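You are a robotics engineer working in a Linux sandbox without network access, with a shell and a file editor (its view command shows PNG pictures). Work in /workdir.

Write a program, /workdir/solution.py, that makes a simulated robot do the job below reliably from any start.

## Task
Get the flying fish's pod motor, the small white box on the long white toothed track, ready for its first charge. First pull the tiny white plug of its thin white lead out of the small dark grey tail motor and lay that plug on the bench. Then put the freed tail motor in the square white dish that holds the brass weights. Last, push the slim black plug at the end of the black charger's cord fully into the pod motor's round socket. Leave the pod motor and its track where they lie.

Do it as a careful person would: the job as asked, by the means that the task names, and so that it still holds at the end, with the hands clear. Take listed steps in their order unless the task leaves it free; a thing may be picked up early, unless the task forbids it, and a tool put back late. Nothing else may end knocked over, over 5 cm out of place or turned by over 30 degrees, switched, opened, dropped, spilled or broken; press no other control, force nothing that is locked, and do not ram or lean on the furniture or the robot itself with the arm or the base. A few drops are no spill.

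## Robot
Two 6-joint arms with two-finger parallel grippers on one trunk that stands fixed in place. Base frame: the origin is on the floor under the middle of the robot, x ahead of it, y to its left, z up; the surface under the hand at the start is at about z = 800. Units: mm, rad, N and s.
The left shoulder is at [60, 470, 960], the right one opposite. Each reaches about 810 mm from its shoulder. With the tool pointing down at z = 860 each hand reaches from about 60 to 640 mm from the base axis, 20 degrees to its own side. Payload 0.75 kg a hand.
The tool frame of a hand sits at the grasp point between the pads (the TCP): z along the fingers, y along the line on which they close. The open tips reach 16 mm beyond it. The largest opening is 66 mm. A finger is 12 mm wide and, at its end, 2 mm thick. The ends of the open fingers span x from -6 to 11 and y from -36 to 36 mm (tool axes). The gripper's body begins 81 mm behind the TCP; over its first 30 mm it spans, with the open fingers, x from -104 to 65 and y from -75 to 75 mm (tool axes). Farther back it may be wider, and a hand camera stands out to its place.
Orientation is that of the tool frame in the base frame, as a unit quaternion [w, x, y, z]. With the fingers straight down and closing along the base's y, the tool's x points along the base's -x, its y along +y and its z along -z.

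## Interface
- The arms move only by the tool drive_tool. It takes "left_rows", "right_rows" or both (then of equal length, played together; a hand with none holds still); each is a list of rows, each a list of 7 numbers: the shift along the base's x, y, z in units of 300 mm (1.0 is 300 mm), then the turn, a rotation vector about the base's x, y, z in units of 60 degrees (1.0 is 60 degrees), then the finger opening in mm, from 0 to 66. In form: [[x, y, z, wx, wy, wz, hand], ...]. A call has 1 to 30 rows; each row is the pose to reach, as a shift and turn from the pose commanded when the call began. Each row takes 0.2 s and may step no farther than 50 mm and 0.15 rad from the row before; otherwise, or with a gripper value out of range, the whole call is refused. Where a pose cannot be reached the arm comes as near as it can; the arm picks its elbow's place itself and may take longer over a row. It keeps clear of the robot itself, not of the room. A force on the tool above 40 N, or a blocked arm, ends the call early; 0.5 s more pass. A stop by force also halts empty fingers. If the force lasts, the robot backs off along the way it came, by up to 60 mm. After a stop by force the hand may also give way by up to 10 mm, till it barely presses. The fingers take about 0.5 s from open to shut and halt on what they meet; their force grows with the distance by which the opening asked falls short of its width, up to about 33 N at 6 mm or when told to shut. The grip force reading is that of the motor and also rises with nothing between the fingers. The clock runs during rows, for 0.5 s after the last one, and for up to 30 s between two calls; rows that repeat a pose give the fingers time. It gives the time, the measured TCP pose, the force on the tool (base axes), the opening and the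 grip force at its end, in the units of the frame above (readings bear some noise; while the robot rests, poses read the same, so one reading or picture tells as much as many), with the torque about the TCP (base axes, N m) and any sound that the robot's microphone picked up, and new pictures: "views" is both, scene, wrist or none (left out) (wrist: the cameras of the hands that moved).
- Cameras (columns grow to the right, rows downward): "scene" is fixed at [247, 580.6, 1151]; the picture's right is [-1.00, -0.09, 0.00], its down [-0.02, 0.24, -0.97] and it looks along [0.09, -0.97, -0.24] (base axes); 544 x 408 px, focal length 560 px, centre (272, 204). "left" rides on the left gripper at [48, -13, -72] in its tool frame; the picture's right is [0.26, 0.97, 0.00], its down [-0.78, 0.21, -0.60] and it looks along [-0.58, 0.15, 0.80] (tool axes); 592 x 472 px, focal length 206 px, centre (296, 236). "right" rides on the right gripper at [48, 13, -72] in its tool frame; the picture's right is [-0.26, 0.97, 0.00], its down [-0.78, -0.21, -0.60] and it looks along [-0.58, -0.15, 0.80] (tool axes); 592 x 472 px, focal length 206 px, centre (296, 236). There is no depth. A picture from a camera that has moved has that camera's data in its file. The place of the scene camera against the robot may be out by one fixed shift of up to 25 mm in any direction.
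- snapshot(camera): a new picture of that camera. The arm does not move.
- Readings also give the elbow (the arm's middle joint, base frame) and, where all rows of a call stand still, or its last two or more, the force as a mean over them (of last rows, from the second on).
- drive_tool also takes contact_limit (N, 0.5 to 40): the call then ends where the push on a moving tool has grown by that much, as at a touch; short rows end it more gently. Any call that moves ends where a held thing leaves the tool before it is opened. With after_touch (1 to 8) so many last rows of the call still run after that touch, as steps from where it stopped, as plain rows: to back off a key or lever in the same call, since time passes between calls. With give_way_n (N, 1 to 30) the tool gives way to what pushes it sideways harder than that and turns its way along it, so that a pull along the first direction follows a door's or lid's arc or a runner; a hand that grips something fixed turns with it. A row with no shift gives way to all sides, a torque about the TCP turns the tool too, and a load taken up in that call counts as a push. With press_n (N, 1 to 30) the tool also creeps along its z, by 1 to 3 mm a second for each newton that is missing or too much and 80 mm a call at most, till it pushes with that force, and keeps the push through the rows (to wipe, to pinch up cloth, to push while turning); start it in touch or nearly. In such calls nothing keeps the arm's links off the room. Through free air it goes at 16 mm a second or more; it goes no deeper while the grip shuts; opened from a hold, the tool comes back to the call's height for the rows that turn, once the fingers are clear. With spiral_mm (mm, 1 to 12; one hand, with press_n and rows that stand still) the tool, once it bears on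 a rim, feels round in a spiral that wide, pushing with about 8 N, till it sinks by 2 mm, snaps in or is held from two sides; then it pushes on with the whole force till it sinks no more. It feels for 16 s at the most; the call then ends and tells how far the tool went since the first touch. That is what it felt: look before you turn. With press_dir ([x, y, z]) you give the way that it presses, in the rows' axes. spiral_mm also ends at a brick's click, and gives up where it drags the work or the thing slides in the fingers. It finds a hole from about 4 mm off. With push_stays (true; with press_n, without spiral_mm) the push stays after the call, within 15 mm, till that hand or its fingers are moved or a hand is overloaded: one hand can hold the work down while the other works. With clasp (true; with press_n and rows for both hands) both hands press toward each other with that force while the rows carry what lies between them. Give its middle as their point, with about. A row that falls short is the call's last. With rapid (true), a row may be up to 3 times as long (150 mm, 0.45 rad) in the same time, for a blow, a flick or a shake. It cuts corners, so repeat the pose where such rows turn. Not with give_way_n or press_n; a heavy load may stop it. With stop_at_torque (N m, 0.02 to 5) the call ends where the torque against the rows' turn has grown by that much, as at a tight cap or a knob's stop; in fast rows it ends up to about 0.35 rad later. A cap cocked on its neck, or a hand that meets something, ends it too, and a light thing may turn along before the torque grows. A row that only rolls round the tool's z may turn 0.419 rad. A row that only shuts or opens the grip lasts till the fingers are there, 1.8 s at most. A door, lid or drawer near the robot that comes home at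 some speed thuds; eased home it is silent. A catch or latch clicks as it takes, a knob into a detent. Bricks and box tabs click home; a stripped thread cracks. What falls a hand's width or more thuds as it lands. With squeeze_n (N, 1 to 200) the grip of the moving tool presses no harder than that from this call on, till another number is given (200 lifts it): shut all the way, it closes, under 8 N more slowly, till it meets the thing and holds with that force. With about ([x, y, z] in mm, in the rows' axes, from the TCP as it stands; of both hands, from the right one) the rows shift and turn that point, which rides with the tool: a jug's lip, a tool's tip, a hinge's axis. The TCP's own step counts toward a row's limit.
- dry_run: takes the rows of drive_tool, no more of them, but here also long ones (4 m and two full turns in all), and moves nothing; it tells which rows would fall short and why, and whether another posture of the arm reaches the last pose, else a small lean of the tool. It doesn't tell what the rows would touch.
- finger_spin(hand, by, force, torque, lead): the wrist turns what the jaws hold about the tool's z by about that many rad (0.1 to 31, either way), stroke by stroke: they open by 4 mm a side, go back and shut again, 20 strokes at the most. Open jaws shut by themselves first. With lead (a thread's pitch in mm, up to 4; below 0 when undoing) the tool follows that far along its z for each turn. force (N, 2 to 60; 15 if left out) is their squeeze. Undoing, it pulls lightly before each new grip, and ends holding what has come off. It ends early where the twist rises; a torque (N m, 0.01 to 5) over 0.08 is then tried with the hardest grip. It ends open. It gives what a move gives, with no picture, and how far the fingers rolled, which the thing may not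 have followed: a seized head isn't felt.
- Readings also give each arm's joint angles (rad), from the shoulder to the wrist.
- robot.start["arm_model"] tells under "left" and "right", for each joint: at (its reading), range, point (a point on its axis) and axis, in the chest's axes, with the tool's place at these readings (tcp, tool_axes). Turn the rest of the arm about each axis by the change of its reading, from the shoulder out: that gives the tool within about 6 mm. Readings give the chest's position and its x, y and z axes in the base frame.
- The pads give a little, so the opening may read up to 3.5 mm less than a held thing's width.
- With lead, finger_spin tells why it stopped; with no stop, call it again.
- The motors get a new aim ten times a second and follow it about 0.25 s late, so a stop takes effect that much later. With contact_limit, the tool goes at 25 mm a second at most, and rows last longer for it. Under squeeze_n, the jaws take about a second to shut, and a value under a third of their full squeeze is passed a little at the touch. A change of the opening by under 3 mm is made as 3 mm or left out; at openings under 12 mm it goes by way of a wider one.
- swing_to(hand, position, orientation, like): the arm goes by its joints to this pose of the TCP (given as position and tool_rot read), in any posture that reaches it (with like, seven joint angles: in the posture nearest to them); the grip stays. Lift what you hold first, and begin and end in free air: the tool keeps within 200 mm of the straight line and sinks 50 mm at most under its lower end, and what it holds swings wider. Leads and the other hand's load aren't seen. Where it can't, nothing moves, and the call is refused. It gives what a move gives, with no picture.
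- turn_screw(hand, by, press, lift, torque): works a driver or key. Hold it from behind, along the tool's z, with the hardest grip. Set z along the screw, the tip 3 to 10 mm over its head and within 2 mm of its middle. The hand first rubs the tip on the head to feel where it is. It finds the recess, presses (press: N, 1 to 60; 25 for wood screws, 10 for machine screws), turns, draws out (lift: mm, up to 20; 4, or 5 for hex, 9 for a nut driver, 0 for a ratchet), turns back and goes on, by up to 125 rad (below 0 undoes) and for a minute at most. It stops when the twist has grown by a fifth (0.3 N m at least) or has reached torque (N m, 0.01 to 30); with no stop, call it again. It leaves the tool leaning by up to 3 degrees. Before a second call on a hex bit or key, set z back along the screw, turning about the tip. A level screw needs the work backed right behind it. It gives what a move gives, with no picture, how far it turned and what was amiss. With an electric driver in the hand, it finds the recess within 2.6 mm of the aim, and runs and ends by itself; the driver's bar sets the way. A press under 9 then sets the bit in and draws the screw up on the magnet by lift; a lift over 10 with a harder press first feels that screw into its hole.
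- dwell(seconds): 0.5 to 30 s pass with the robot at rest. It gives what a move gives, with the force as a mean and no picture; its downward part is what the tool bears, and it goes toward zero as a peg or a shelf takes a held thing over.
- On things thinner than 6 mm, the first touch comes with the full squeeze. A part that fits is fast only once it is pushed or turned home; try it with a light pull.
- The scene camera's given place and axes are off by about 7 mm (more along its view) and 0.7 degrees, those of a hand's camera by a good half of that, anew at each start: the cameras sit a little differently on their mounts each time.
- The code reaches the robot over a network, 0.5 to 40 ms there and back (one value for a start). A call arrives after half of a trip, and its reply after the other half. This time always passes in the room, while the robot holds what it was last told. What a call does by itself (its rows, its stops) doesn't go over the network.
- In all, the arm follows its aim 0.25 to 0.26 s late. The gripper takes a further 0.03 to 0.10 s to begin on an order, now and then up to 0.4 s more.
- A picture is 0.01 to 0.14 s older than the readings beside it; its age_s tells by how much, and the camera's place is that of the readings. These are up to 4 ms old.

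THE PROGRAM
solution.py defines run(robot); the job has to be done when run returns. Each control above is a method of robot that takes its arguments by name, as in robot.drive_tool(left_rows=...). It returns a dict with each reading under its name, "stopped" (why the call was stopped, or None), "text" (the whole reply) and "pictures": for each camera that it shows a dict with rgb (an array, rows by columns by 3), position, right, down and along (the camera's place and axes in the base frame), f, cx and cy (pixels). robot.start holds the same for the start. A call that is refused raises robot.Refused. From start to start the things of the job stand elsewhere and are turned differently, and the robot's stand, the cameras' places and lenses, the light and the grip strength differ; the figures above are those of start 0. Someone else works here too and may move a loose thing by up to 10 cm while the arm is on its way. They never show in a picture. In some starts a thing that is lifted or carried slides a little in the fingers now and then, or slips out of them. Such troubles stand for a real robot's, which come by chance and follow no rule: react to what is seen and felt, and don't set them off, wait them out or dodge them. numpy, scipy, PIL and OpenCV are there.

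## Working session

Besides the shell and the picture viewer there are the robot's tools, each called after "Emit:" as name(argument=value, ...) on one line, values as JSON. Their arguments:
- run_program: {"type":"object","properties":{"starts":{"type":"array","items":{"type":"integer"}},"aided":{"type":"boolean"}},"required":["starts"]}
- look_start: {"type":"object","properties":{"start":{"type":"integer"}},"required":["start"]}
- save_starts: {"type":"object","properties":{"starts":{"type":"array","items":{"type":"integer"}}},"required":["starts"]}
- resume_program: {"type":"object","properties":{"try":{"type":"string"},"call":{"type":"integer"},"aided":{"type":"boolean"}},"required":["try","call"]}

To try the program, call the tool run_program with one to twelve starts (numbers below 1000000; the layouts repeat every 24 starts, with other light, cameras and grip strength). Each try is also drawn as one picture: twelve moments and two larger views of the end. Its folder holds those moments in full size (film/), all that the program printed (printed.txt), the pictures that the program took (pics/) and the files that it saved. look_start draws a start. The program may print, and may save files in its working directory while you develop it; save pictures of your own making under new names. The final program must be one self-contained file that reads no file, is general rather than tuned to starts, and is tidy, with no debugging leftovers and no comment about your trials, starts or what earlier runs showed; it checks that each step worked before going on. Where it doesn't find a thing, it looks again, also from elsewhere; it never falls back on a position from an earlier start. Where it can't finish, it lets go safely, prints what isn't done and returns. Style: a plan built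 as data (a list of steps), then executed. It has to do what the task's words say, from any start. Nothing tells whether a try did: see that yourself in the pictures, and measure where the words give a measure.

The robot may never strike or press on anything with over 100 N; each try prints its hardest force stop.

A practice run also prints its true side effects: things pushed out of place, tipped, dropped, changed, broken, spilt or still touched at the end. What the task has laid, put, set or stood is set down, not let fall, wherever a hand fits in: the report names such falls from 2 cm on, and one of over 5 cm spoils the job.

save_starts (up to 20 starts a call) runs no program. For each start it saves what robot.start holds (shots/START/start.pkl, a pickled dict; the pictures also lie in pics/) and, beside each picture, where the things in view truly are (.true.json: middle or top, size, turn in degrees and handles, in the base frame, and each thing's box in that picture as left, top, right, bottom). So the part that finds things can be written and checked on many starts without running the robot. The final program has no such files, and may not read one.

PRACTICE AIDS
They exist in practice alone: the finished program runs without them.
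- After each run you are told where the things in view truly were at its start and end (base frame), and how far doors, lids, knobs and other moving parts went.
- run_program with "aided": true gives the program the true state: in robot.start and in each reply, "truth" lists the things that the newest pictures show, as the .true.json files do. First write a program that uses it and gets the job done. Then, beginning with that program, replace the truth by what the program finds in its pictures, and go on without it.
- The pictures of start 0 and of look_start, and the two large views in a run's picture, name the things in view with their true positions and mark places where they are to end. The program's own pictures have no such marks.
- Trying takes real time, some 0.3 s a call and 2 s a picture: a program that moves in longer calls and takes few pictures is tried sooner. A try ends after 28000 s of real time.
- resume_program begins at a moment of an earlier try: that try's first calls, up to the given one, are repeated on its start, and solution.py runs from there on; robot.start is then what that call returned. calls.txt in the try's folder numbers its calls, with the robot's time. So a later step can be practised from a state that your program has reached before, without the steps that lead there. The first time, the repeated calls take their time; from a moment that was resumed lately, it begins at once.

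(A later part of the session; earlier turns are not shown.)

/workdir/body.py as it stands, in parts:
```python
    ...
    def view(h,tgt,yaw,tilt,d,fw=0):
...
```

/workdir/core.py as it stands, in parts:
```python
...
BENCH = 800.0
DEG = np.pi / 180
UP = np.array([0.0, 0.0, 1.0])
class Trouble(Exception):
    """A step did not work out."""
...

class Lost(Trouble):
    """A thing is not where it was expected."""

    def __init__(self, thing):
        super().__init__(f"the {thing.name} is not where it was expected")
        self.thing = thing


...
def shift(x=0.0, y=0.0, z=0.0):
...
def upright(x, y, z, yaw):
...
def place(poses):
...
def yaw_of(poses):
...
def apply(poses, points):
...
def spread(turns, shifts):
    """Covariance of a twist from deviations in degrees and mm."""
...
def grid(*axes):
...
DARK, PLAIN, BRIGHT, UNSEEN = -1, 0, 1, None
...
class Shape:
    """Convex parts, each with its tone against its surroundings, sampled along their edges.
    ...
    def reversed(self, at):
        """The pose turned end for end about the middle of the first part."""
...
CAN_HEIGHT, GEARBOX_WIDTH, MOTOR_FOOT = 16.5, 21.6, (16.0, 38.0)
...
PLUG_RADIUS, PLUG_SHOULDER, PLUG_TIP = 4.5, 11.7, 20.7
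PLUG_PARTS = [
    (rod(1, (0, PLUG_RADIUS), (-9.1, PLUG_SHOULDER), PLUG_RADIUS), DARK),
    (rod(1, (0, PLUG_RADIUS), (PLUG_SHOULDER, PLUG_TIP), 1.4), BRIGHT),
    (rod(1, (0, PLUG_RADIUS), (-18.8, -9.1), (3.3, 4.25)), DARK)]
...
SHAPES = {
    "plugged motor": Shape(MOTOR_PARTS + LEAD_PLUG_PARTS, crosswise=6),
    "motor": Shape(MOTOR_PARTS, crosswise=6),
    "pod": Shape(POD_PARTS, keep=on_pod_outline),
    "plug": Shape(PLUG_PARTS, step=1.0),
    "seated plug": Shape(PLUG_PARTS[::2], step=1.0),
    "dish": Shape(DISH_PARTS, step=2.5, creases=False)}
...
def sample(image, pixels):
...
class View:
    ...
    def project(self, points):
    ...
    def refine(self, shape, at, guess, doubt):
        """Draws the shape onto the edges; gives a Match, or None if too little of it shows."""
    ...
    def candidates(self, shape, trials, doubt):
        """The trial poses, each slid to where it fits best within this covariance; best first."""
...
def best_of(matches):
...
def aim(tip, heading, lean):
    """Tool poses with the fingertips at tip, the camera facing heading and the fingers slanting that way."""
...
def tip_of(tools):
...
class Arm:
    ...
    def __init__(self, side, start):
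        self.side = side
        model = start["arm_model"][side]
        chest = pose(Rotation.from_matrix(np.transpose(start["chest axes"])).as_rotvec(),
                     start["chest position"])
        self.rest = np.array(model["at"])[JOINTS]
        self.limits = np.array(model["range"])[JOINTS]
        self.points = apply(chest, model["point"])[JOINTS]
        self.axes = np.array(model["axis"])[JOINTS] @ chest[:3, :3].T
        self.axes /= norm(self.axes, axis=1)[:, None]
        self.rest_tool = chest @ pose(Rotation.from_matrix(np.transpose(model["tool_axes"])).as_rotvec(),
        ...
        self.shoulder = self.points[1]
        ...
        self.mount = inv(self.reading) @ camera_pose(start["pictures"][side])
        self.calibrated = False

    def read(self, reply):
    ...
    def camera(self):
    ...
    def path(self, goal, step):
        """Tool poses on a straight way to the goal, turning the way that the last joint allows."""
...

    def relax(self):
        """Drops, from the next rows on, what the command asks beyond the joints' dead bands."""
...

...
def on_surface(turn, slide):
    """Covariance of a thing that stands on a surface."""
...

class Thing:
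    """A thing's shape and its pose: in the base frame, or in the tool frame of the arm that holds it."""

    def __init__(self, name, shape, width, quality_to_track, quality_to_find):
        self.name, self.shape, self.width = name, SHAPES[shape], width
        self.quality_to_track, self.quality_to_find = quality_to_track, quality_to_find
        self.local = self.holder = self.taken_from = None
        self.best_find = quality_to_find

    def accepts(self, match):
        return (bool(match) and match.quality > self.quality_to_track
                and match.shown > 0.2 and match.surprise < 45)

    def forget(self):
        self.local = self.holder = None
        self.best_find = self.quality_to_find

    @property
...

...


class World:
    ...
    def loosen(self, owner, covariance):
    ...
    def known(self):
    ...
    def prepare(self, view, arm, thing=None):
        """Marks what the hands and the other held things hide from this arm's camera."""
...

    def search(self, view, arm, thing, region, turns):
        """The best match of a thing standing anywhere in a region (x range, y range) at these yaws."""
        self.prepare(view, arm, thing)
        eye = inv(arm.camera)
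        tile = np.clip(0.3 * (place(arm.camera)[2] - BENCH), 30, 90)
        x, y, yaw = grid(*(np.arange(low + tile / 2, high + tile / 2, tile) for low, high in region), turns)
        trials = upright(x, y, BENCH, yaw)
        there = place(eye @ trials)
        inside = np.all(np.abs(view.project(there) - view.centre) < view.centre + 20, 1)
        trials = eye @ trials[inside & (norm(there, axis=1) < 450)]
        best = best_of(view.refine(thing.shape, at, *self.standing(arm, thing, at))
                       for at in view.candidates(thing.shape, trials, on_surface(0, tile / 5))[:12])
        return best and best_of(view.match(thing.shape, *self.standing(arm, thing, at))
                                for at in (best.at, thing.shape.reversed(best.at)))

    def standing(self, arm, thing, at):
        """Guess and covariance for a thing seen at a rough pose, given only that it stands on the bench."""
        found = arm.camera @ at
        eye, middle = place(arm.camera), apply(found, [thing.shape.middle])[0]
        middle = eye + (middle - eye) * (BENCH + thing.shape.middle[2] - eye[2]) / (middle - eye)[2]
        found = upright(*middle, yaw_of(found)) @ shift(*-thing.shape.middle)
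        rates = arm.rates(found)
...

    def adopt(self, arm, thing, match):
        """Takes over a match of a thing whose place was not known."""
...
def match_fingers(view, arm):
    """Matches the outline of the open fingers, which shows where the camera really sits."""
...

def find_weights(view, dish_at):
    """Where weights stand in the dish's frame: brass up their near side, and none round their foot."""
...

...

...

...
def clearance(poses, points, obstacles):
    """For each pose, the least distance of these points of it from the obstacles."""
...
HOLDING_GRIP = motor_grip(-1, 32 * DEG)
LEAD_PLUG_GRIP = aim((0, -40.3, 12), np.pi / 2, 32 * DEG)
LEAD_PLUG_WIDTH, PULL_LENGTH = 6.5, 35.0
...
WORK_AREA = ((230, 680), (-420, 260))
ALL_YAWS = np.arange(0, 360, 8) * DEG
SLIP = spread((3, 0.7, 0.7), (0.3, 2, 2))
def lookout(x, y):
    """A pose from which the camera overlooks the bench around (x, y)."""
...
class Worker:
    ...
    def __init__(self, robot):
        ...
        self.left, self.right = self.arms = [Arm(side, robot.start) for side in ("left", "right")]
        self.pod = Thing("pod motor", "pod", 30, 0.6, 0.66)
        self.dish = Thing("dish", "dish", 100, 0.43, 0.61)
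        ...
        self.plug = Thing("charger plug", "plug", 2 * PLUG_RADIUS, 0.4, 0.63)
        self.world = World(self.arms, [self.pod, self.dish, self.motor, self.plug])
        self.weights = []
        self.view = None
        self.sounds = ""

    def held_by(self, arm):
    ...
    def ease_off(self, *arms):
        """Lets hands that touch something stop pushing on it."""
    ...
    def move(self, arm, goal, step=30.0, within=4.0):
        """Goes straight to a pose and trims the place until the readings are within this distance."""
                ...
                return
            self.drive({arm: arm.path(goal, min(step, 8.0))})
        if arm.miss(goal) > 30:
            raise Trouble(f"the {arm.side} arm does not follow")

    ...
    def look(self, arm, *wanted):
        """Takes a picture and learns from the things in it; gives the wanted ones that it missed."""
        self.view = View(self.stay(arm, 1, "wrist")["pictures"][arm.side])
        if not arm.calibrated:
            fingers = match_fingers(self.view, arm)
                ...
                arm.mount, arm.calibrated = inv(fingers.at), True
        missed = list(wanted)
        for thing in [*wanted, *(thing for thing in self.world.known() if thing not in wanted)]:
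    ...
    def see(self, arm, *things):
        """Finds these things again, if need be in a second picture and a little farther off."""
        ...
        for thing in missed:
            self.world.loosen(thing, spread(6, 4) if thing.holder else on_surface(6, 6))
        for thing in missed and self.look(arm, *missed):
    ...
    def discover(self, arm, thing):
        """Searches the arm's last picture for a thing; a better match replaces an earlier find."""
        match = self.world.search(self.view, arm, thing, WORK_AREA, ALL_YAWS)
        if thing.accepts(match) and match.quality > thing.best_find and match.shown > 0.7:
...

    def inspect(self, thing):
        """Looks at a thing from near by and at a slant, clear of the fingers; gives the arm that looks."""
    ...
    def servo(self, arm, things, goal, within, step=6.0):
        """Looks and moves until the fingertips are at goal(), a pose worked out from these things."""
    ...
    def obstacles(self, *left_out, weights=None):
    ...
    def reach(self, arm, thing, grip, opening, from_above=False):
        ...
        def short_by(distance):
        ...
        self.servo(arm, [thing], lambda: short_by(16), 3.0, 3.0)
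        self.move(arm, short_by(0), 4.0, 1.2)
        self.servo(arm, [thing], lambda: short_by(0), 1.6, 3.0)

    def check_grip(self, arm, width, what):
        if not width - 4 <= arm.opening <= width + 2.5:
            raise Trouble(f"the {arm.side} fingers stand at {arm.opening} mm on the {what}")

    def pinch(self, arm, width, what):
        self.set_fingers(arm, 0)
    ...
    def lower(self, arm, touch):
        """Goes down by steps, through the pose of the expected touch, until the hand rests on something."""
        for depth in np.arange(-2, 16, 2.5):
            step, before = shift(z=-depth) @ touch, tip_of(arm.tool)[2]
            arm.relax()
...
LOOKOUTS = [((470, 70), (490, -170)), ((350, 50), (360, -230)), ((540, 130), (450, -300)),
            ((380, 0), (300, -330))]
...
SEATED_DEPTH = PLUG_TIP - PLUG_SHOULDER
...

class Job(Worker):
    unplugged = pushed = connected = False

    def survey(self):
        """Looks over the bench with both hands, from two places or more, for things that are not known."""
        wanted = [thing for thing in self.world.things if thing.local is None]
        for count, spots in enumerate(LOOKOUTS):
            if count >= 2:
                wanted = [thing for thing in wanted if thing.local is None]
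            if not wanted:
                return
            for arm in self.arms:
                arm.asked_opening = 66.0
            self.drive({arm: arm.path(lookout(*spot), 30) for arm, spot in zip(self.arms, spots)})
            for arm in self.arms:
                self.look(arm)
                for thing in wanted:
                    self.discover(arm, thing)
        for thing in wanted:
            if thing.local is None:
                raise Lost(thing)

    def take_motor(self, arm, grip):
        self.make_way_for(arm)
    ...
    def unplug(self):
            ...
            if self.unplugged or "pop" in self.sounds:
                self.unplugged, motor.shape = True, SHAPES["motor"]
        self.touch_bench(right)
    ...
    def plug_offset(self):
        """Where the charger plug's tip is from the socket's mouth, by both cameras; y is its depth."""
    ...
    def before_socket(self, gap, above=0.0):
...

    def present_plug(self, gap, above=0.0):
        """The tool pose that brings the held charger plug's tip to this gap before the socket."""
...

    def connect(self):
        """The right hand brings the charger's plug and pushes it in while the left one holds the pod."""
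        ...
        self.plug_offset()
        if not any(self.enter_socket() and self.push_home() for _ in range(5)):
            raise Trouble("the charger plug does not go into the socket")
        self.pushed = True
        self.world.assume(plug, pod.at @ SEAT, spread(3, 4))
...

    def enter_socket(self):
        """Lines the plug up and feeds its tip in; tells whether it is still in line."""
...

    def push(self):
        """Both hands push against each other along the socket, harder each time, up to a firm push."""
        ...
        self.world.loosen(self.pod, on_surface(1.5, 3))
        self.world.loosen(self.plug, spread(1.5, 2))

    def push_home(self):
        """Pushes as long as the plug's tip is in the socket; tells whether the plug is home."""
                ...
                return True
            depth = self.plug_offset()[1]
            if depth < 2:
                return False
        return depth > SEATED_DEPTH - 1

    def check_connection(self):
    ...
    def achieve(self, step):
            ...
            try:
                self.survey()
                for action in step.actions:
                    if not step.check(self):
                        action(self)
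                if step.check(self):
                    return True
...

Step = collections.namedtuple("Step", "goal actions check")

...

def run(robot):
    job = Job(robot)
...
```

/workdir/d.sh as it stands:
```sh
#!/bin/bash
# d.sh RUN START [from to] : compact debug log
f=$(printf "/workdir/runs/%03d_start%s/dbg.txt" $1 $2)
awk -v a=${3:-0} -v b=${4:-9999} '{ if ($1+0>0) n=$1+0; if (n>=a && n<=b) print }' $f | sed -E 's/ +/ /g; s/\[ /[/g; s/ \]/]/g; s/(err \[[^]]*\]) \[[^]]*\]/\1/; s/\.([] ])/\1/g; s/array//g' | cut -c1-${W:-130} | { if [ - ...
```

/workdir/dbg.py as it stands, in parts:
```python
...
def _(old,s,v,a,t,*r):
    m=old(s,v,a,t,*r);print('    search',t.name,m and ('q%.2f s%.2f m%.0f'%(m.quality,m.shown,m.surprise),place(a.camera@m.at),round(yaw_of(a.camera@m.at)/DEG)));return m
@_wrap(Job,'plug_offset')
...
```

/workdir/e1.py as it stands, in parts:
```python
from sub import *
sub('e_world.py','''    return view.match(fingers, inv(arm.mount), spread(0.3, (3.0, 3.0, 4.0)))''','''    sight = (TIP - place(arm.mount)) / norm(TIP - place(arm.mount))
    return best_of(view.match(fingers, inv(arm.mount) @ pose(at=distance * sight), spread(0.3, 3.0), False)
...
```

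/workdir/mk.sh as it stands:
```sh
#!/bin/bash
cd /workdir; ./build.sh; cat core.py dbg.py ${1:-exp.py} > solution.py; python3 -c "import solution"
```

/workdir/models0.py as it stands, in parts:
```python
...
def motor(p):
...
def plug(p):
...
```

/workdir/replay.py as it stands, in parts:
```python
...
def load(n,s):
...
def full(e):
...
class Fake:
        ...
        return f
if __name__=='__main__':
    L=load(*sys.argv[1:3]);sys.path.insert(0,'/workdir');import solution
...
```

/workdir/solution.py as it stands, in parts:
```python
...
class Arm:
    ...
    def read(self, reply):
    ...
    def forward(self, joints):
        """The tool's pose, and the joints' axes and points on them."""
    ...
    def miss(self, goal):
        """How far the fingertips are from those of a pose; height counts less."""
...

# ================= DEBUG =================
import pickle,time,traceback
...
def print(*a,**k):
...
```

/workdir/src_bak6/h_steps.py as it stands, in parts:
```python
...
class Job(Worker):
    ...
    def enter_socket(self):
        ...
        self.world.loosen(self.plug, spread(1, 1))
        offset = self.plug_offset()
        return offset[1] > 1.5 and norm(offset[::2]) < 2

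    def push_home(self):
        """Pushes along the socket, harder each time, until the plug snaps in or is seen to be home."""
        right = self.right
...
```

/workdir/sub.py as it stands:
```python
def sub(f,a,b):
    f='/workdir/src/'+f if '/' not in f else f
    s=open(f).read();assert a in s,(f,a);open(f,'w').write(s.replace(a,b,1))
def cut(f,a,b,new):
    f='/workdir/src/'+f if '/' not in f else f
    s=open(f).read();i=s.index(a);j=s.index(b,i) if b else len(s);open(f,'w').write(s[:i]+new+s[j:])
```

View /workdir/v/a.png

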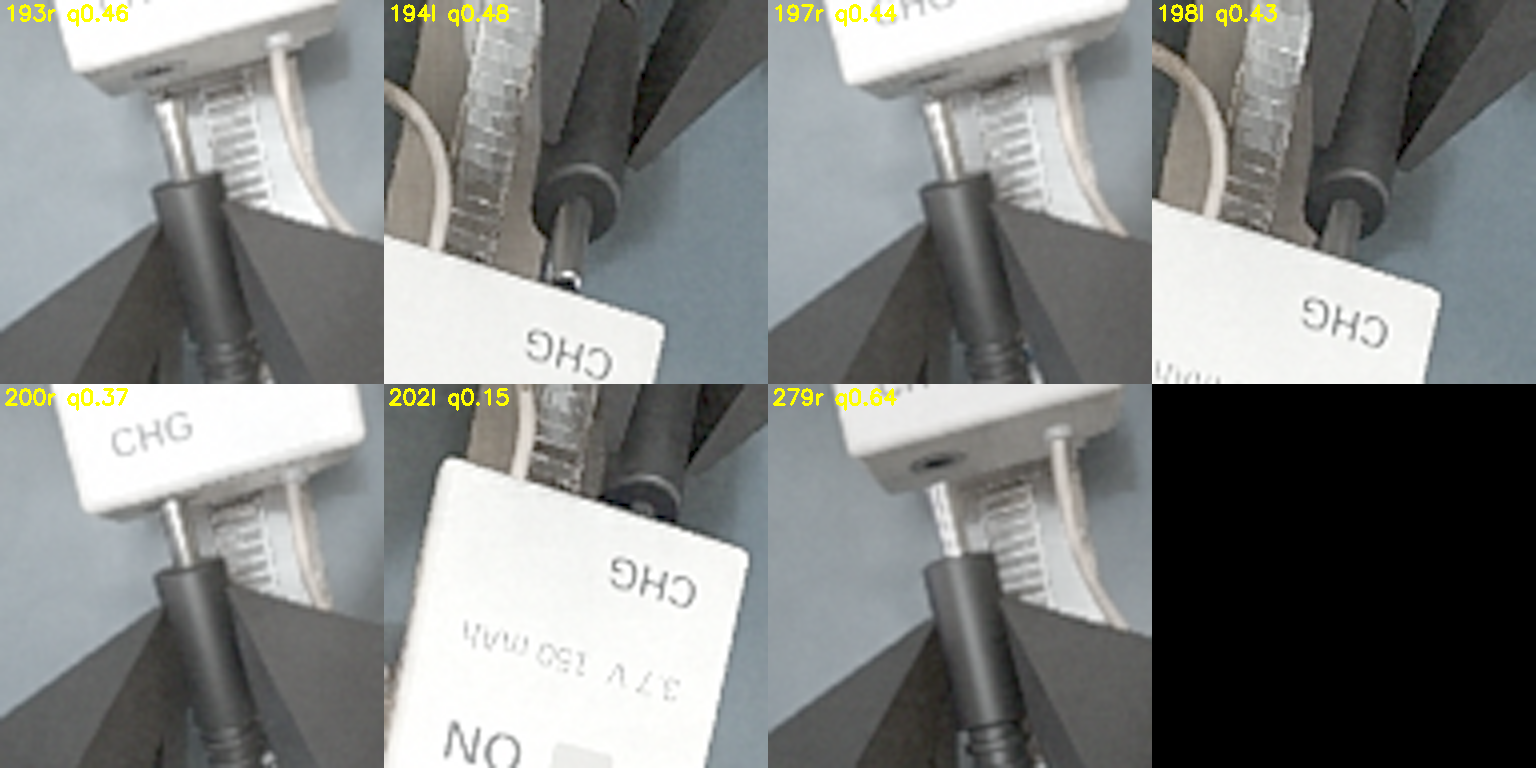

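```bash
cd /workdir; cat > t19.py <<'E'
import sys,os,importlib.util,numpy as np,io,contextlib
from replay import *
from multiprocessing import Pool
def job(rs):
    d='/workdir/runs/%03d_start%d/'%rs
    src=open(d+'solution.py').read().split('# ================= DEBUG')[0];G={'__name__':'x'};exec(src,G)
    L=load(*rs);F=Fake(L);W=G['Worker'];old=W.drive;out=[]
    def drive(s,paths,touching=False):
        b={a:G['tip_of'](a.tool) for a in paths}
        old(s,paths,touching)
        for a,p in paths.items():
            t=G['tip_of'](a.forward(np.array([a.joints+a.lead,a.joints+np.clip(a.lead,*a.band)]))[0])
            out.append((rs[1],F.i,a.side[0],touching,len(p),np.linalg.norm(t[0]-t[1]),*(t[0]-t[1]),G['tip_of'](a.tool)[2],np.linalg.norm(G['tip_of'](a.tool)-b[a]),a.miss(p[-1]),np.linalg.norm(a.force)))
    W.drive=drive
    try:
        with contextlib.redirect_stdout(io.StringIO()): G['run'](F)
    except Exception as e: print(rs,repr(e))
    return out
if __name__=='__main__':
    with Pool(2) as p: O=sum(p.map(job,[(24,s) for s in (22,17,14,16,18,15)],1),[])
    pickle.dump(O,open('t19.pkl','wb'))
    A=np.array([o[5] for o in O if not o[3]]);print(len(A),np.percentile(A,[50,90,95,98]))
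    for o in O:
        if not o[3] and o[5]>5.5: print(*o[:3],'n%d strain %.1f (%.0f %.0f %.0f) z%.0f moved %.1f miss %.1f F%.0f'%o[4:])
E
OMP_NUM_THREADS=1 OPENBLAS_NUM_THREADS=1 timeout 570 python3 t19.py | head -70
```

```text
897 [ 1.11850975 12.67128126 20.77157625 28.08161028]
22 54 r n1 strain 7.4 (-5 3 -5) z812 moved 0.2 miss 2.2 F22
22 55 r n1 strain 10.0 (-6 4 -7) z812 moved 0.2 miss 2.1 F19
22 56 r n1 strain 10.4 (-5 1 -9) z812 moved 0.4 miss 2.0 F20
22 75 l n5 strain 5.7 (0 -1 6) z831 moved 16.6 miss 5.1 F9
22 94 r n2 strain 8.1 (-2 -3 -7) z815 moved 1.3 miss 3.6 F10
22 95 r n2 strain 12.6 (-4 -4 -11) z814 moved 0.2 miss 3.4 F10
22 96 r n2 strain 17.2 (-5 -6 -15) z814 moved 0.3 miss 3.2 F16
22 97 r n2 strain 21.2 (-6 -8 -19) z814 moved 0.8 miss 2.7 F15
22 98 r n2 strain 25.0 (-7 -8 -23) z814 moved 0.3 miss 2.5 F31
22 99 r n1 strain 19.7 (-3 -4 -19) z814 moved 0.2 miss 2.5 F26
22 101 r n2 strain 12.7 (-3 -3 -12) z814 moved 3.4 miss 4.2 F23
22 102 r n2 strain 17.3 (-5 -6 -15) z814 moved 0.1 miss 4.2 F24
22 103 r n2 strain 22.0 (-7 -9 -19) z814 moved 0.5 miss 3.9 F26
22 104 r n2 strain 22.0 (-7 -7 -20) z814 moved 2.4 miss 2.3 F26
22 105 r n2 strain 8.9 (-2 -2 -8) z814 moved 0.1 miss 2.3 F22
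22 106 r n2 strain 12.0 (-3 -3 -11) z814 moved 1.2 miss 2.8 F23
22 107 r n2 strain 13.0 (-3 -4 -12) z814 moved 1.8 miss 4.1 F32
22 110 r n1 strain 7.5 (-2 -2 -7) z813 moved 0.6 miss 2.1 F24
22 111 r n2 strain 8.2 (-2 -2 -7) z813 moved 1.5 miss 3.2 F33
22 112 r n2 strain 11.3 (-4 -4 -10) z813 moved 0.2 miss 3.3 F29
22 113 r n2 strain 13.0 (-4 -4 -12) z813 moved 0.5 miss 2.9 F21
22 114 r n2 strain 12.9 (-3 -3 -12) z813 moved 1.4 miss 2.1 F26
22 115 r n2 strain 14.4 (-3 -3 -14) z813 moved 0.4 miss 2.2 F33
22 117 r n1 strain 17.2 (-4 -4 -16) z813 moved 0.5 miss 1.6 F33
22 118 r n1 strain 20.8 (-4 -4 -20) z813 moved 0.2 miss 1.7 F35
22 119 r n1 strain 23.0 (-4 -5 -22) z813 moved 0.1 miss 1.8 F35
22 122 r n5 strain 7.8 (3 2 7) z828 moved 13.6 miss 7.3 F9
22 130 r n12 strain 7.6 (-5 -5 -3) z897 moved 118.6 miss 5.7 F29
22 138 r n2 strain 9.5 (-2 -3 -9) z815 moved 0.9 miss 3.8 F30
22 139 r n2 strain 12.9 (-3 -4 -12) z814 moved 1.0 miss 3.0 F16
22 140 r n2 strain 16.7 (-4 -4 -16) z814 moved 1.0 miss 2.6 F14
22 141 r n2 strain 20.8 (-4 -5 -20) z814 moved 0.2 miss 2.5 F20
22 143 r n2 strain 10.6 (-2 -2 -10) z814 moved 2.8 miss 2.7 F30
22 144 r n2 strain 13.5 (-3 -3 -13) z814 moved 0.5 miss 3.0 F22
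22 145 r n2 strain 17.1 (-4 -5 -16) z814 moved 0.1 miss 3.0 F34
22 146 r n2 strain 20.9 (-6 -6 -19) z814 moved 0.3 miss 2.8 F37
22 147 r n2 strain 24.4 (-7 -7 -22) z814 moved 0.7 miss 2.4 F32
22 148 r n2 strain 27.6 (-8 -7 -25) z814 moved 0.7 miss 2.1 F22
22 149 r n2 strain 30.7 (-8 -7 -29) z814 moved 0.4 miss 2.0 F30
22 154 r n2 strain 8.4 (-3 -3 -7) z814 moved 0.4 miss 2.5 F31
22 155 r n2 strain 12.0 (-3 -3 -11) z814 moved 0.9 miss 2.3 F18
22 156 r n2 strain 15.1 (-3 -3 -15) z814 moved 1.0 miss 2.2 F25
22 157 r n2 strain 18.8 (-4 -3 -18) z814 moved 0.2 miss 2.2 F23
22 159 r n2 strain 22.4 (-4 -4 -22) z814 moved 1.6 miss 2.0 F26
22 160 r n2 strain 24.9 (-5 -5 -24) z813 moved 2.5 miss 3.3 F26
22 161 r n2 strain 28.1 (-7 -7 -26) z814 moved 0.2 miss 3.4 F24
22 162 r n2 strain 32.3 (-9 -9 -30) z813 moved 0.3 miss 3.1 F33
22 163 r n2 strain 33.7 (-8 -9 -31) z813 moved 1.6 miss 2.0 F28
22 166 r n5 strain 7.1 (1 1 7) z820 moved 10.8 miss 14.9 F10
22 176 r n12 strain 5.6 (-3 -4 -2) z895 moved 111.1 miss 3.8 F33
22 184 r n2 strain 9.0 (-1 -2 -9) z814 moved 0.2 miss 2.7 F13
22 185 r n2 strain 6.6 (-1 -1 -6) z814 moved 0.3 miss 2.7 F28
22 186 r n2 strain 10.4 (-2 -2 -10) z814 moved 1.2 miss 3.2 F26
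22 187 r n2 strain 14.7 (-4 -4 -14) z814 moved 0.1 miss 3.3 F15
22 188 r n2 strain 19.2 (-5 -5 -18) z814 moved 0.2 miss 3.2 F24
22 189 r n2 strain 9.6 (-3 -2 -9) z814 moved 0.4 miss 2.9 F26
22 191 r n2 strain 12.2 (-4 -2 -11) z814 moved 1.4 miss 2.8 F24
22 192 r n2 strain 14.5 (-5 -2 -13) z814 moved 1.1 miss 3.3 F32
22 193 r n2 strain 14.8 (-5 -1 -14) z814 moved 0.2 miss 3.4 F26
22 194 r n2 strain 18.6 (-7 -3 -17) z814 moved 0.2 miss 3.3 F27
22 195 r n2 strain 21.7 (-8 -4 -20) z814 moved 0.3 miss 3.3 F24
22 198 r n5 strain 16.3 (2 3 16) z820 moved 8.3 miss 14.3 F10
22 199 r n4 strain 10.0 (1 1 10) z841 moved 24.0 miss 3.4 F8
22 215 r n2 strain 7.7 (-1 -2 -7) z815 moved 0.7 miss 3.2 F11
22 216 r n2 strain 13.3 (-1 -3 -13) z814 moved 0.6 miss 3.2 F17
22 217 r n2 strain 16.6 (-1 -5 -16) z814 moved 0.1 miss 3.1 F24
22 218 r n2 strain 20.5 (-1 -7 -19) z814 moved 0.2 miss 3.0 F28
22 219 r n2 strain 24.7 (-2 -8 -23) z814 moved 0.2 miss 3.0 F30
22 220 r n2 strain 29.0 (-2 -10 -27) z814 moved 0.1 miss 2.9 F29Exception ignored on flushing sys.stdout:
BrokenPipeError: [Errno 32] Broken pipe
```

```bash
cd /workdir; python3 - <<'E'
import pickle,numpy as np
O=pickle.load(open('t19.pkl','rb'))
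for s in (14,15,16,18,17):
    A=[o for o in O if o[0]==s and not o[3]];print(s,len(A),np.percentile([o[5] for o in A],[50,90,98]).round(1))
    for o in [o for o in A if o[5]>5.5][:14]: print('  ',*o[1:3],'n%d st %.1f (%.0f %.0f %.0f) z%.0f mv %.1f miss %.1f F%.0f'%o[4:])
E
```

```text
14 113 [0.8 3.2 4.7]
   71 l n5 st 8.0 (-0 -2 8) z829 mv 14.5 miss 6.4 F8
   111 r n50 st 14.0 (-6 -10 -8) z893 mv 35.8 miss 1.7 F17
15 122 [0.8 2.2 4.1]
   189 l n1 st 6.5 (3 -3 4) z859 mv 1.7 miss 5.2 F16
16 114 [0.8 2.8 5.2]
   20 r n4 st 5.8 (3 3 4) z831 mv 29.2 miss 3.4 F21
   137 l n3 st 6.1 (0 -1 6) z827 mv 4.9 miss 2.0 F9
18 140 [1.  3.  6.3]
   77 l n5 st 6.4 (1 -1 6) z832 mv 14.7 miss 6.3 F11
   135 l n19 st 6.3 (-5 3 -0) z875 mv 236.1 miss 13.5 F17
   167 l n4 st 6.6 (2 -3 5) z829 mv 25.5 miss 4.4 F27
   211 r n2 st 7.3 (5 3 4) z834 mv 31.2 miss 5.2 F10
17 223 [ 1.  19.5 32.4]
   33 l n54 st 7.4 (-6 -4 -1) z897 mv 390.0 miss 2.7 F22
   251 r n1 st 6.2 (-3 -2 -5) z808 mv 0.4 miss 3.0 F7
   252 r n1 st 9.3 (-5 -3 -7) z808 mv 0.8 miss 2.6 F9
   253 r n1 st 12.5 (-7 -3 -10) z807 mv 0.1 miss 2.6 F16
   254 r n1 st 15.6 (-9 -3 -12) z807 mv 0.1 miss 2.5 F12
   255 r n1 st 18.3 (-10 -4 -15) z807 mv 0.4 miss 2.7 F17
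   257 r n2 st 21.8 (-12 -5 -17) z807 mv 0.8 miss 3.3 F18
   258 r n2 st 24.0 (-14 -5 -19) z807 mv 0.9 miss 3.0 F20
   259 r n2 st 27.3 (-16 -6 -21) z807 mv 0.4 miss 2.7 F19
   260 r n2 st 30.3 (-18 -6 -24) z807 mv 0.4 miss 2.5 F22
   261 r n2 st 32.9 (-20 -6 -25) z807 mv 0.5 miss 2.4 F22
   262 r n2 st 31.2 (-18 -4 -25) z808 mv 1.1 miss 2.2 F27
   263 r n2 st 13.3 (-8 -1 -11) z807 mv 3.3 miss 4.8 F21
   285 r n1 st 6.9 (-3 -4 -5) z807 mv 0.1 miss 2.2 F22
```

```bash
cd /workdir; cat > e2.py <<'E'
from sub import *
# exceptions
sub('a_geometry.py','''class Lost(Trouble):
    """A thing is not where it was expected."""

    def __init__(self, thing):
        super().__init__(f"the {thing.name} is not where it was expected")''','''class Blocked(Trouble):
    """A hand has come up against something."""


class Lost(Trouble):
    """A thing is not to be seen."""

    def __init__(self, thing):
        super().__init__(f"the {thing.name} is not to be seen")''')
# shapes
sub('b_shapes.py','''    "seated plug"''','''    "held plug": Shape([*PLUG_PARTS[::2], (PLUG_PARTS[1][0], PLAIN)], step=1.0),
    "seated plug"''')
# arm
sub('d_arm.py','''        self.calibrated = False
''','''        self.mount_quality = 0.8
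''')
sub('d_arm.py','''    def relax(self):''','''    def strain(self):
        """How far the command lies from the fingertips, beyond what the joints' dead bands explain."""
        asked, free = tip_of(self.forward(self.joints + [self.lead, np.clip(self.lead, *self.band)])[0])
        return norm(asked - free)

    def relax(self):''')
# world
cut('e_world.py','class Thing:','    def accepts','''class Thing:
    """A thing's shape and its pose: in the base frame, or in the tool frame of the arm that holds it.

    Its qualities are those that a match needs to follow it, to find it, and to be sure of the find.
    """

    def __init__(self, name, form, width, qualities, rate=lambda view, match: match.quality):
        self.name, self.form, self.width, self.rate = name, form, width, rate
        self.quality_to_track, self.quality_to_find, self.sure_quality = qualities
        self.local = self.holder = self.taken_from = None
        self.best_find = self.quality_to_find

    @property
    def shape(self):
        return self.holder and SHAPES.get("held " + self.form) or SHAPES[self.form]

''')
cut('e_world.py','    def search(self','    def standing','''    def search(self, view, arm, thing, region, turns):
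        """Matches of a thing standing anywhere in a region (x range, y range) at these yaws."""
        self.prepare(view, arm, thing)
        eye = inv(arm.camera)
        tile = np.clip(0.3 * (place(arm.camera)[2] - BENCH), 30, 90)
        x, y, yaw = grid(*(np.arange(low + tile / 2, high + tile / 2, tile) for low, high in region), turns)
        trials = upright(x, y, BENCH, yaw)
        there = place(eye @ trials)
        inside = np.all(np.abs(view.project(there) - view.centre) < view.centre + 20, 1)
        trials = eye @ trials[inside & (norm(there, axis=1) < 450)]
        spots = []
        for at in view.candidates(thing.shape, trials, on_surface(0, tile / 5))[:80]:
            spot = next((spot for spot in spots if norm(place(spot[0]) - place(at)) < thing.width + 8), None)
            spot.append(at) if spot else spots.append([at])
        rough = [best_of(view.refine(thing.shape, at, *self.standing(arm, thing, at)) for at in spot[:5])
                 for spot in spots[:6]]
        return [view.match(thing.shape, *self.standing(arm, thing, at)) for match in rough
                if match and match.quality > 0.6 * thing.quality_to_find
                for at in (match.at, thing.shape.reversed(match.at))]

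''')
sub('e_world.py','''def find_weights(''','''def rate_plug(view, match):
    """A match's quality, less a penalty unless its barrel is much brighter than its body."""
    def brightness(start, end):
        x, y = grid((-0.7, 0, 0.7), np.linspace(start, end, 8))
        return sample(view.grey, view.project(apply(match.at, np.c_[x, y, np.full(len(x), PLUG_RADIUS)])))

    barrel, body = brightness(PLUG_SHOULDER + 2, PLUG_TIP - 1), brightness(-14, PLUG_SHOULDER - 2)
    return match.quality - 0.14 * (np.percentile(barrel, 75) < 2.3 * np.median(body))


def find_weights(''')
sub('f_plan.py','aim((0, -40.3, 12)','aim((0, -41.2, 12)')
# worker
cut('g_worker.py','        self.pod = Thing(','        self.world = World','''        self.pod = Thing("pod motor", "pod", 30, (0.6, 0.66, 0.7))
        self.dish = Thing("dish", "dish", 100, (0.43, 0.58, 0.63))
        self.motor = Thing("tail motor", "plugged motor", GEARBOX_WIDTH, (0.4, 0.48, 0.53))
        self.plug = Thing("charger plug", "plug", 2 * PLUG_RADIUS, (0.38, 0.52, 0.62), rate_plug)
''')
sub('g_worker.py','''            self.drive({arm: arm.path(goal, min(step, 8.0))})
''','''            before = arm.tool
            self.drive({arm: arm.path(goal, min(step, 8.0))})
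            if arm.strain() > 9 and arm.miss(before) < 1.5:
                self.ease_off(arm)
                raise Blocked(f"something is in the way of the {arm.side} hand")
''')
cut('g_worker.py','        if not arm.calibrated:','        missed = list(wanted)','''        if arm.mount_quality < 0.9 and arm.opening > 60:
            fingers = match_fingers(self.view, arm)
            if fingers and fingers.quality > arm.mount_quality:
                arm.mount, arm.mount_quality = inv(fingers.at), fingers.quality
''')
sub('g_worker.py','spread(6, 4) if thing.holder','4 * SLIP if thing.holder')
cut('g_worker.py','        match = self.world.search(','    def inspect','''        best, others = None, self.obstacles(thing)
        for match in self.world.search(self.view, arm, thing, WORK_AREA, ALL_YAWS):
            if thing.accepts(match) and match.shown > 0.85 and thing.rate(self.view, match) > thing.best_find:
                if clearance(arm.camera @ match.at, [thing.shape.middle + 10 * UP], others) > 0:
                    best, thing.best_find = match, thing.rate(self.view, match)
        if best:
            self.world.adopt(arm, thing, best)

''')
sub('g_worker.py','''        self.move(arm, short_by(0), 4.0, 1.2)
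        self.servo(arm, [thing], lambda: short_by(0), 1.6, 3.0)
''','''        try:
            self.move(arm, short_by(0), 4.0, 1.2)
            self.servo(arm, [thing], lambda: short_by(0), 1.6, 3.0)
        except Blocked:
            self.see(arm, thing)
            if arm.miss(short_by(0)) > 3.5:
                raise
''')
sub('g_worker.py','''        for depth in np.arange(-2, 16, 2.5):
''','''        first = max(-2, tip_of(touch)[2] - tip_of(arm.tool)[2] + 1.5)
        for depth in first + np.arange(0, 18, 2.5):
''')
# steps
cut('h_steps.py','    def survey(self):','    def take_motor','''    def survey(self):
        """Looks over the bench with both hands, from two places or more, for things that are not known."""
        wanted = [thing for thing in self.world.things if thing.local is None]
        for count, spots in enumerate(LOOKOUTS):
            if count >= 2:
                wanted = [thing for thing in wanted if thing.best_find < thing.sure_quality]
            if not wanted:
                return
            self.surveys += count == 0
            aside = 25 * np.sin(self.surveys * np.array([2.4, 4.0]))
            for arm in self.arms:
                arm.asked_opening = 66.0
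            self.drive({arm: arm.path(lookout(*spot + aside), 30) for arm, spot in zip(self.arms, spots)})
            for arm in self.arms:
                self.look(arm)
                for thing in wanted:
                    self.discover(arm, thing)

''')
sub('h_steps.py','''    unplugged = pushed = connected = False
''','''    unplugged = pushed = connected = False
    surveys = -1
''')
sub('h_steps.py','self.unplugged, motor.shape = True, SHAPES["motor"]','self.unplugged, motor.form = True, "motor"')
cut('h_steps.py','    def present_plug','    def connect','''    def present_plug(self, gap, above=0.0, aside=0.0):
        """The tool pose that brings the held charger plug's tip to this gap before the socket."""
        return self.before_socket(gap, above) @ shift(aside) @ inv(self.plug.local)

''')
cut('h_steps.py','        if not any(self.enter_socket()','        self.pushed = True','''        self.insert()
''')
cut('h_steps.py','    def enter_socket(self):','    def push(self)','''    def insert(self):
        """Feeds the plug in and pushes it home; after a miss it aims to the other side."""
        target = np.zeros(2)
        for _ in range(8):
            self.sounds = ""
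            offset = self.enter_socket(target)
            if ("snap" in self.sounds or in_socket(offset)) and self.push_home():
                return
            target = np.clip(target - offset[::2] / 3, -0.8, 0.8)
        raise Trouble("the charger plug does not go into the socket")

    def enter_socket(self, target):
        """Lines the plug's tip up, so far aside and above, and feeds it in; gives its offset then."""
        right, (aside, above) = self.right, target
        self.move(right, self.present_plug(6, 1), 3.0, 1.5)
        self.plug_offset()
        for _ in range(8):
            self.move(right, self.present_plug(3, above, aside), 1.5, 1.0)
            if norm(self.plug_offset()[::2] - target) < 0.9:
                break
        self.drive({right: right.path(self.present_plug(-6, above, aside), 1.0)}, touching=True)
        self.world.loosen(self.pod, on_surface(0.5, 1))
        self.world.loosen(self.plug, SLIP / 4)
        return self.plug_offset()

''')
sub('h_steps.py','''        self.sounds = ""
        with contextlib''','''        with contextlib''')
sub('h_steps.py','self.world.loosen(self.plug, spread(1.5, 2))','self.world.loosen(self.plug, SLIP)')
sub('h_steps.py','''            depth = self.plug_offset()[1]
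            if depth < 2:
                return False
        return depth > SEATED_DEPTH - 1
''','''            offset = self.plug_offset()
            if not in_socket(offset):
                return False
        return offset[1] > SEATED_DEPTH - 1
''')
sub('h_steps.py','''class Job(Worker):''','''def in_socket(offset):
    return offset[1] > 0.7 and norm(offset[::2]) < 2


class Job(Worker):''')
sub('h_steps.py','''                self.survey()
''','''                self.survey()
                for thing in step.things(self):
                    if thing.local is None:
                        raise Lost(thing)
''')
cut('h_steps.py','Step = collections','def run(','''Step = collections.namedtuple("Step", "goal things actions check")

PLAN = [
    Step("pull the lead's plug out of the tail motor and lay it on the bench",
         things=lambda job: [job.motor, job.pod, job.dish],
         actions=[Job.stage, Job.unplug],
         check=lambda job: job.unplugged),
    Step("put the tail motor in the dish",
         things=lambda job: [job.motor, job.pod, job.dish],
         actions=[Job.make_room, Job.stow],
         check=Job.stowed),
    Step("push the charger's plug into the pod motor's socket",
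         things=lambda job: [job.plug, job.pod],
         actions=[Job.connect, Job.check_connection],
         check=lambda job: job.connected)]


''')
sub('/workdir/dbg.py',"""print('    search',t.name,m and ('q%.2f s%.2f m%.0f'%(m.quality,m.shown,m.surprise),place(a.camera@m.at),round(yaw_of(a.camera@m.at)/DEG)));return m""","""print('    search',t.name[:4],*['%.2f/%.2f@%.0f,%.0f,%.0f'%(t.rate(v,k),k.shown,*place(a.camera@k.at)[:2],yaw_of(a.camera@k.at)/DEG) for k in sorted(filter(None,m),key=lambda k:-t.rate(v,k))[:3]]);return m""")
E
python3 e2.py && ./mk.sh && cat > t20.py <<'E'
import re,json,glob
from core import *
from replay import load,full,Fake
from multiprocessing import Pool
def truth(start):
    T={}
    for f in glob.glob('shots/%d/pics/*.true.json'%(start%24)):
        for t in json.load(open(f))['things']: T[t['name']]=t
    return T
def job(rs):
    L=load(*rs);w=Job(Fake(L));T=truth(rs[1]);out=''
    for i in (2,3,5,6):
        w.robot.i=i-1;side=list(L[i][2]['pictures'])[0];arm=w.left if side=='left' else w.right
        w.look(arm)
        for t in w.world.things: w.discover(arm,t)
    for t,k in zip(w.world.things,('pod motor','dish','tail motor','charger plug')):
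        c=[v['centre'] for n,v in T.items() if k in n and 'lead' not in n and 'goal' not in n and 'centre' in v]
        out+=' | %s %.2f %s'%(t.name[:4],t.best_find,'NONE' if t.local is None else 'e%.0f'%min([norm(place(t.at)[:2]-x[:2]) for x in c] or [999]))
    return '%d mq %.2f %.2f'%(rs[1],w.left.mount_quality,w.right.mount_quality)+out
if __name__=='__main__':
    R=[(22,s) for s in range(2,8)]+[(23,s) for s in range(8,14)]+[(24,s) for s in range(14,24)]
    with Pool(2) as p:
        for o in p.imap(job,R): print(o,flush=True)
E
time OMP_NUM_THREADS=1 OPENBLAS_NUM_THREADS=1 timeout 570 python3 t20.py
```

```text
2 mq 0.96 0.99 | pod  0.90 e4 | dish 0.81 e2 | tail 0.66 e3 | char 0.79 e4
3 mq 0.97 0.97 | pod  0.88 e9 | dish 0.87 e7 | tail 0.63 e5 | char 0.67 e4
4 mq 0.95 0.98 | pod  0.91 e8 | dish 0.85 e5 | tail 0.60 e4 | char 0.80 e2
5 mq 0.93 0.94 | pod  0.81 e7 | dish 0.64 e5 | tail 0.69 e4 | char 0.66 e3
6 mq 0.95 0.97 | pod  0.89 e8 | dish 0.87 e5 | tail 0.65 e7 | char 0.70 e6
7 mq 0.97 0.99 | pod  0.88 e7 | dish 0.87 e4 | tail 0.66 e5 | char 0.78 e5
8 mq 0.95 0.99 | pod  0.89 e3 | dish 0.89 e4 | tail 0.64 e4 | char 0.73 e4
9 mq 0.95 0.98 | pod  0.88 e11 | dish 0.85 e6 | tail 0.64 e8 | char 0.72 e10
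10 mq 0.95 0.97 | pod  0.88 e5 | dish 0.71 e3 | tail 0.57 e1 | char 0.68 e2
11 mq 0.94 0.99 | pod  0.90 e3 | dish 0.89 e4 | tail 0.65 e4 | char 0.80 e5
12 mq 0.93 0.97 | pod  0.89 e16 | dish 0.72 e15 | tail 0.63 e17 | char 0.72 e16
13 mq 0.96 0.98 | pod  0.87 e7 | dish 0.82 e4 | tail 0.64 e6 | char 0.76 e6
14 mq 0.97 0.99 | pod  0.90 e9 | dish 0.78 e5 | tail 0.64 e9 | char 0.77 e11
15 mq 0.94 0.99 | pod  0.89 e4 | dish 0.90 e2 | tail 0.68 e4 | char 0.77 e4
16 mq 0.90 0.96 | pod  0.83 e3 | dish 0.65 e3 | tail 0.55 e2 | char 0.62 e9
17 mq 0.94 0.97 | pod  0.85 e4 | dish 0.90 e5 | tail 0.67 e5 | char 0.76 e4
18 mq 0.92 0.95 | pod  0.87 e10 | dish 0.78 e6 | tail 0.57 e10 | char 0.55 e11
19 mq 0.95 0.99 | pod  0.89 e10 | dish 0.77 e8 | tail 0.65 e8 | char 0.78 e5
20 mq 0.92 0.96 | pod  0.84 e6 | dish 0.76 e3 | tail 0.60 e5 | char 0.59 e5
21 mq 0.96 0.98 | pod  0.90 e10 | dish 0.90 e7 | tail 0.66 e6 | char 0.80 e7
22 mq 0.94 0.98 | pod  0.88 e5 | dish 0.58 NONE | tail 0.66 e3 | char 0.78 e2
23 mq 0.98 0.96 | pod  0.89 e15 | dish 0.82 e11 | tail 0.68 e8 | char 0.70 e8
real	9m29.216s
user	18m18.554s
sys	0m6.086s
```

```bash
cd /workdir; Q=1 W=150 ./d.sh 24 22 0 13 | grep -E 'look|dish'; grep -h 'search dish' runs/02[234]_start*/dbg.txt | sed -E "s/.*\('q([0-9.]+) s([0-9.]+).*\(\[ *([0-9.-]+), *([0-9.-]+).*/\1 \2 \3 \4/" | awk '$1>0.42 && $1<0.68' | sort -r | head -24 | tr '\n' ';'; echo;  grep -h 'search tail' runs/02[234]_start*/dbg.txt | sed -E "s/.*\('q([0-9.]+) s([0-9.]+).*\(\[ *([0-9.-]+), *([0-9.-]+).*/\1 \2 \3 \4/" | awk '$1>0.38 && $2>0.7 && ($3<460||$3>560||$4>-60||$4<-170)' | sort -r | head -14 | tr '\n' ';'
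```

```text
 2 look l
 search dish ('q0.90 s0.68 m2', ([448.1, -23.8, 804.9]), -180)
 3 look r | tail d267 q0.65 s1.00 e20.7/7.6 m5
 search dish ('q0.94 s0.58 m0', ([455.6, -17.9, 799.1]), 3)
 5 look l
 search dish ('q0.63 s0.81 m1', ([447.9, -11.7, 798.7]), -178)
 6 look r | pod d338 q0.85 s0.89 e11.0/1.0 m6 | dish d382 q0.74 s0.99 e1.1/0.4 m1 | tail d356 q0.56 s0.71 e5.2/0.4 m2
 search dish ('q0.74 s0.99 m0', ([459.6, -16.8, 799.7]), 92)
 10 look r | tail d158 q0.69 s1.00 e9.6/1.2 m7 | pod d254 q0.66 s0.62 e1.9/1.0 m7
 12 look r | tail d158 q0.65 s1.00 e0.5/0.4 m1 | pod d247 q0.68 s0.64 e1.0/0.4 m3
0.67 1.00 442.7 119.1;0.66 1.00 497.7 49.;0.65 1.00 483.4 124.7;0.65 0.41 497.2 44.7;0.64 1.00 595.7 73.5;0.63 1.00 455.7 102.3;0.63 0.81 447.9 -11.7;0.62 1.00 540.9 113.9;0.62 1.00 496.7 26.3;0.62 1.00 479.4 75.2;0.62 0.88 453.4 14.;0.60 0.95 483.7 27.3;0.60 0.77 479.9 5.9;0.59 1.00 491.9 119.6;0.57 0.73 468.9 49.2;0.56 1.00 589.7 79.7;0.56 1.00 475.1 56.6;0.56 0.77 462.8 -1.4;0.54 1.00 589.4 80.8;0.53 1.00 554.1 76.2;0.47 0.86 502.6 29.1;0.45 0.98 495.2 127.2;
0.45 1.00 491.9 -396.6;0.41 1.00 517.4 177.7;0.41 0.81 552.4 227.8;0.40 1.00 510.7 182.;0.40 0.77 500.2 177.7;0.40 0.72 505.2 177.3;0.39 1.00 515.2 184.8;0.39 0.94 505.5 170.5;    search tail motor ('q0.65 s1.00 m0', array([ 489. , -125.9,  800.2]), -1);    search tail motor ('q0.63 s1.00 m5', array([ 498. , -127. ,  804.5]), 1);    search tail motor ('q0.63 s1.00 m0', array([ 487. , -128.7,  800.5]), 0);    search tail motor ('q0.60 s0.84 m5', array([ 478. , -147.6,  803.6]), -3);    search tail motor ('q0.59 s0.93 m1', array([ 486. , -135.1,  802.5]), 0);    search tail motor ('q0.55 s0.98 m5', array([ 484. , -138.4,  803.6]), -1);
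```

```bash
cd /workdir; cat > e3.py <<'E'
from sub import *
cut('g_worker.py','        best, others = None','    def inspect','''        best, others = None, self.obstacles(thing)
        for match in filter(thing.accepts, self.world.search(self.view, arm, thing, WORK_AREA, ALL_YAWS)):
            quality = thing.rate(self.view, match) - (1 - match.shown) / 2
            free = clearance(arm.camera @ match.at, [thing.shape.middle + 10 * UP], others) > 0
            if free and quality > thing.best_find:
                best, thing.best_find = match, quality
        if best:
            self.world.adopt(arm, thing, best)

''')
sub('g_worker.py','(0.43, 0.58, 0.63)','(0.43, 0.52, 0.6)')
sub('g_worker.py','(0.4, 0.48, 0.53)','(0.4, 0.48, 0.54)')
sub('e_world.py','''        return [view.match(thing.shape, *self.standing(arm, thing, at)) for match in rough
                if match and match.quality > 0.6 * thing.quality_to_find
                for at in (match.at, thing.shape.reversed(match.at))]
''','''        rough = sorted((match for match in rough if match and match.quality > 0.6 * thing.quality_to_find),
                       key=lambda match: -match.merit)
        return [view.match(thing.shape, *self.standing(arm, thing, at))
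                for match in rough[:4] for at in (match.at, thing.shape.reversed(match.at))]
''')
sub('e_world.py','''    def forget(self):''','''    def doubtful(self):
        return self.best_find < self.sure_quality

    def forget(self):''')
cut('h_steps.py','    def survey(self):','    def take_motor','''    def survey(self):
        """Looks over the bench with both hands for the things that are not known, from new places each time."""
        wanted = [thing for thing in self.world.things if thing.local is None]
        aside = 25 * np.sin(self.surveys * np.array([2.4, 4.0]))
        self.surveys += bool(wanted)
        for spots in LOOKOUTS:
            if not any(map(Thing.doubtful, wanted)):
                return
            for arm in self.arms:
                arm.asked_opening = 66.0
            self.drive({arm: arm.path(lookout(*spot + aside), 30) for arm, spot in zip(self.arms, spots)})
            for arm in self.arms:
                self.look(arm)
                for thing in filter(Thing.doubtful, wanted):
                    self.discover(arm, thing)

''')
sub('h_steps.py','surveys = -1','surveys = 0')
E
python3 e3.py && ./mk.sh; grep -n "WORK_AREA\|LOOKOUTS" core.py | head
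```

```text
957:WORK_AREA = ((230, 680), (-420, 260))
1099:        for match in filter(thing.accepts, self.world.search(self.view, arm, thing, WORK_AREA, ALL_YAWS)):
1216:LOOKOUTS = [((470, 70), (490, -170)), ((350, 50), (360, -230)), ((540, 130), (450, -300)),
1238:        for spots in LOOKOUTS:
```

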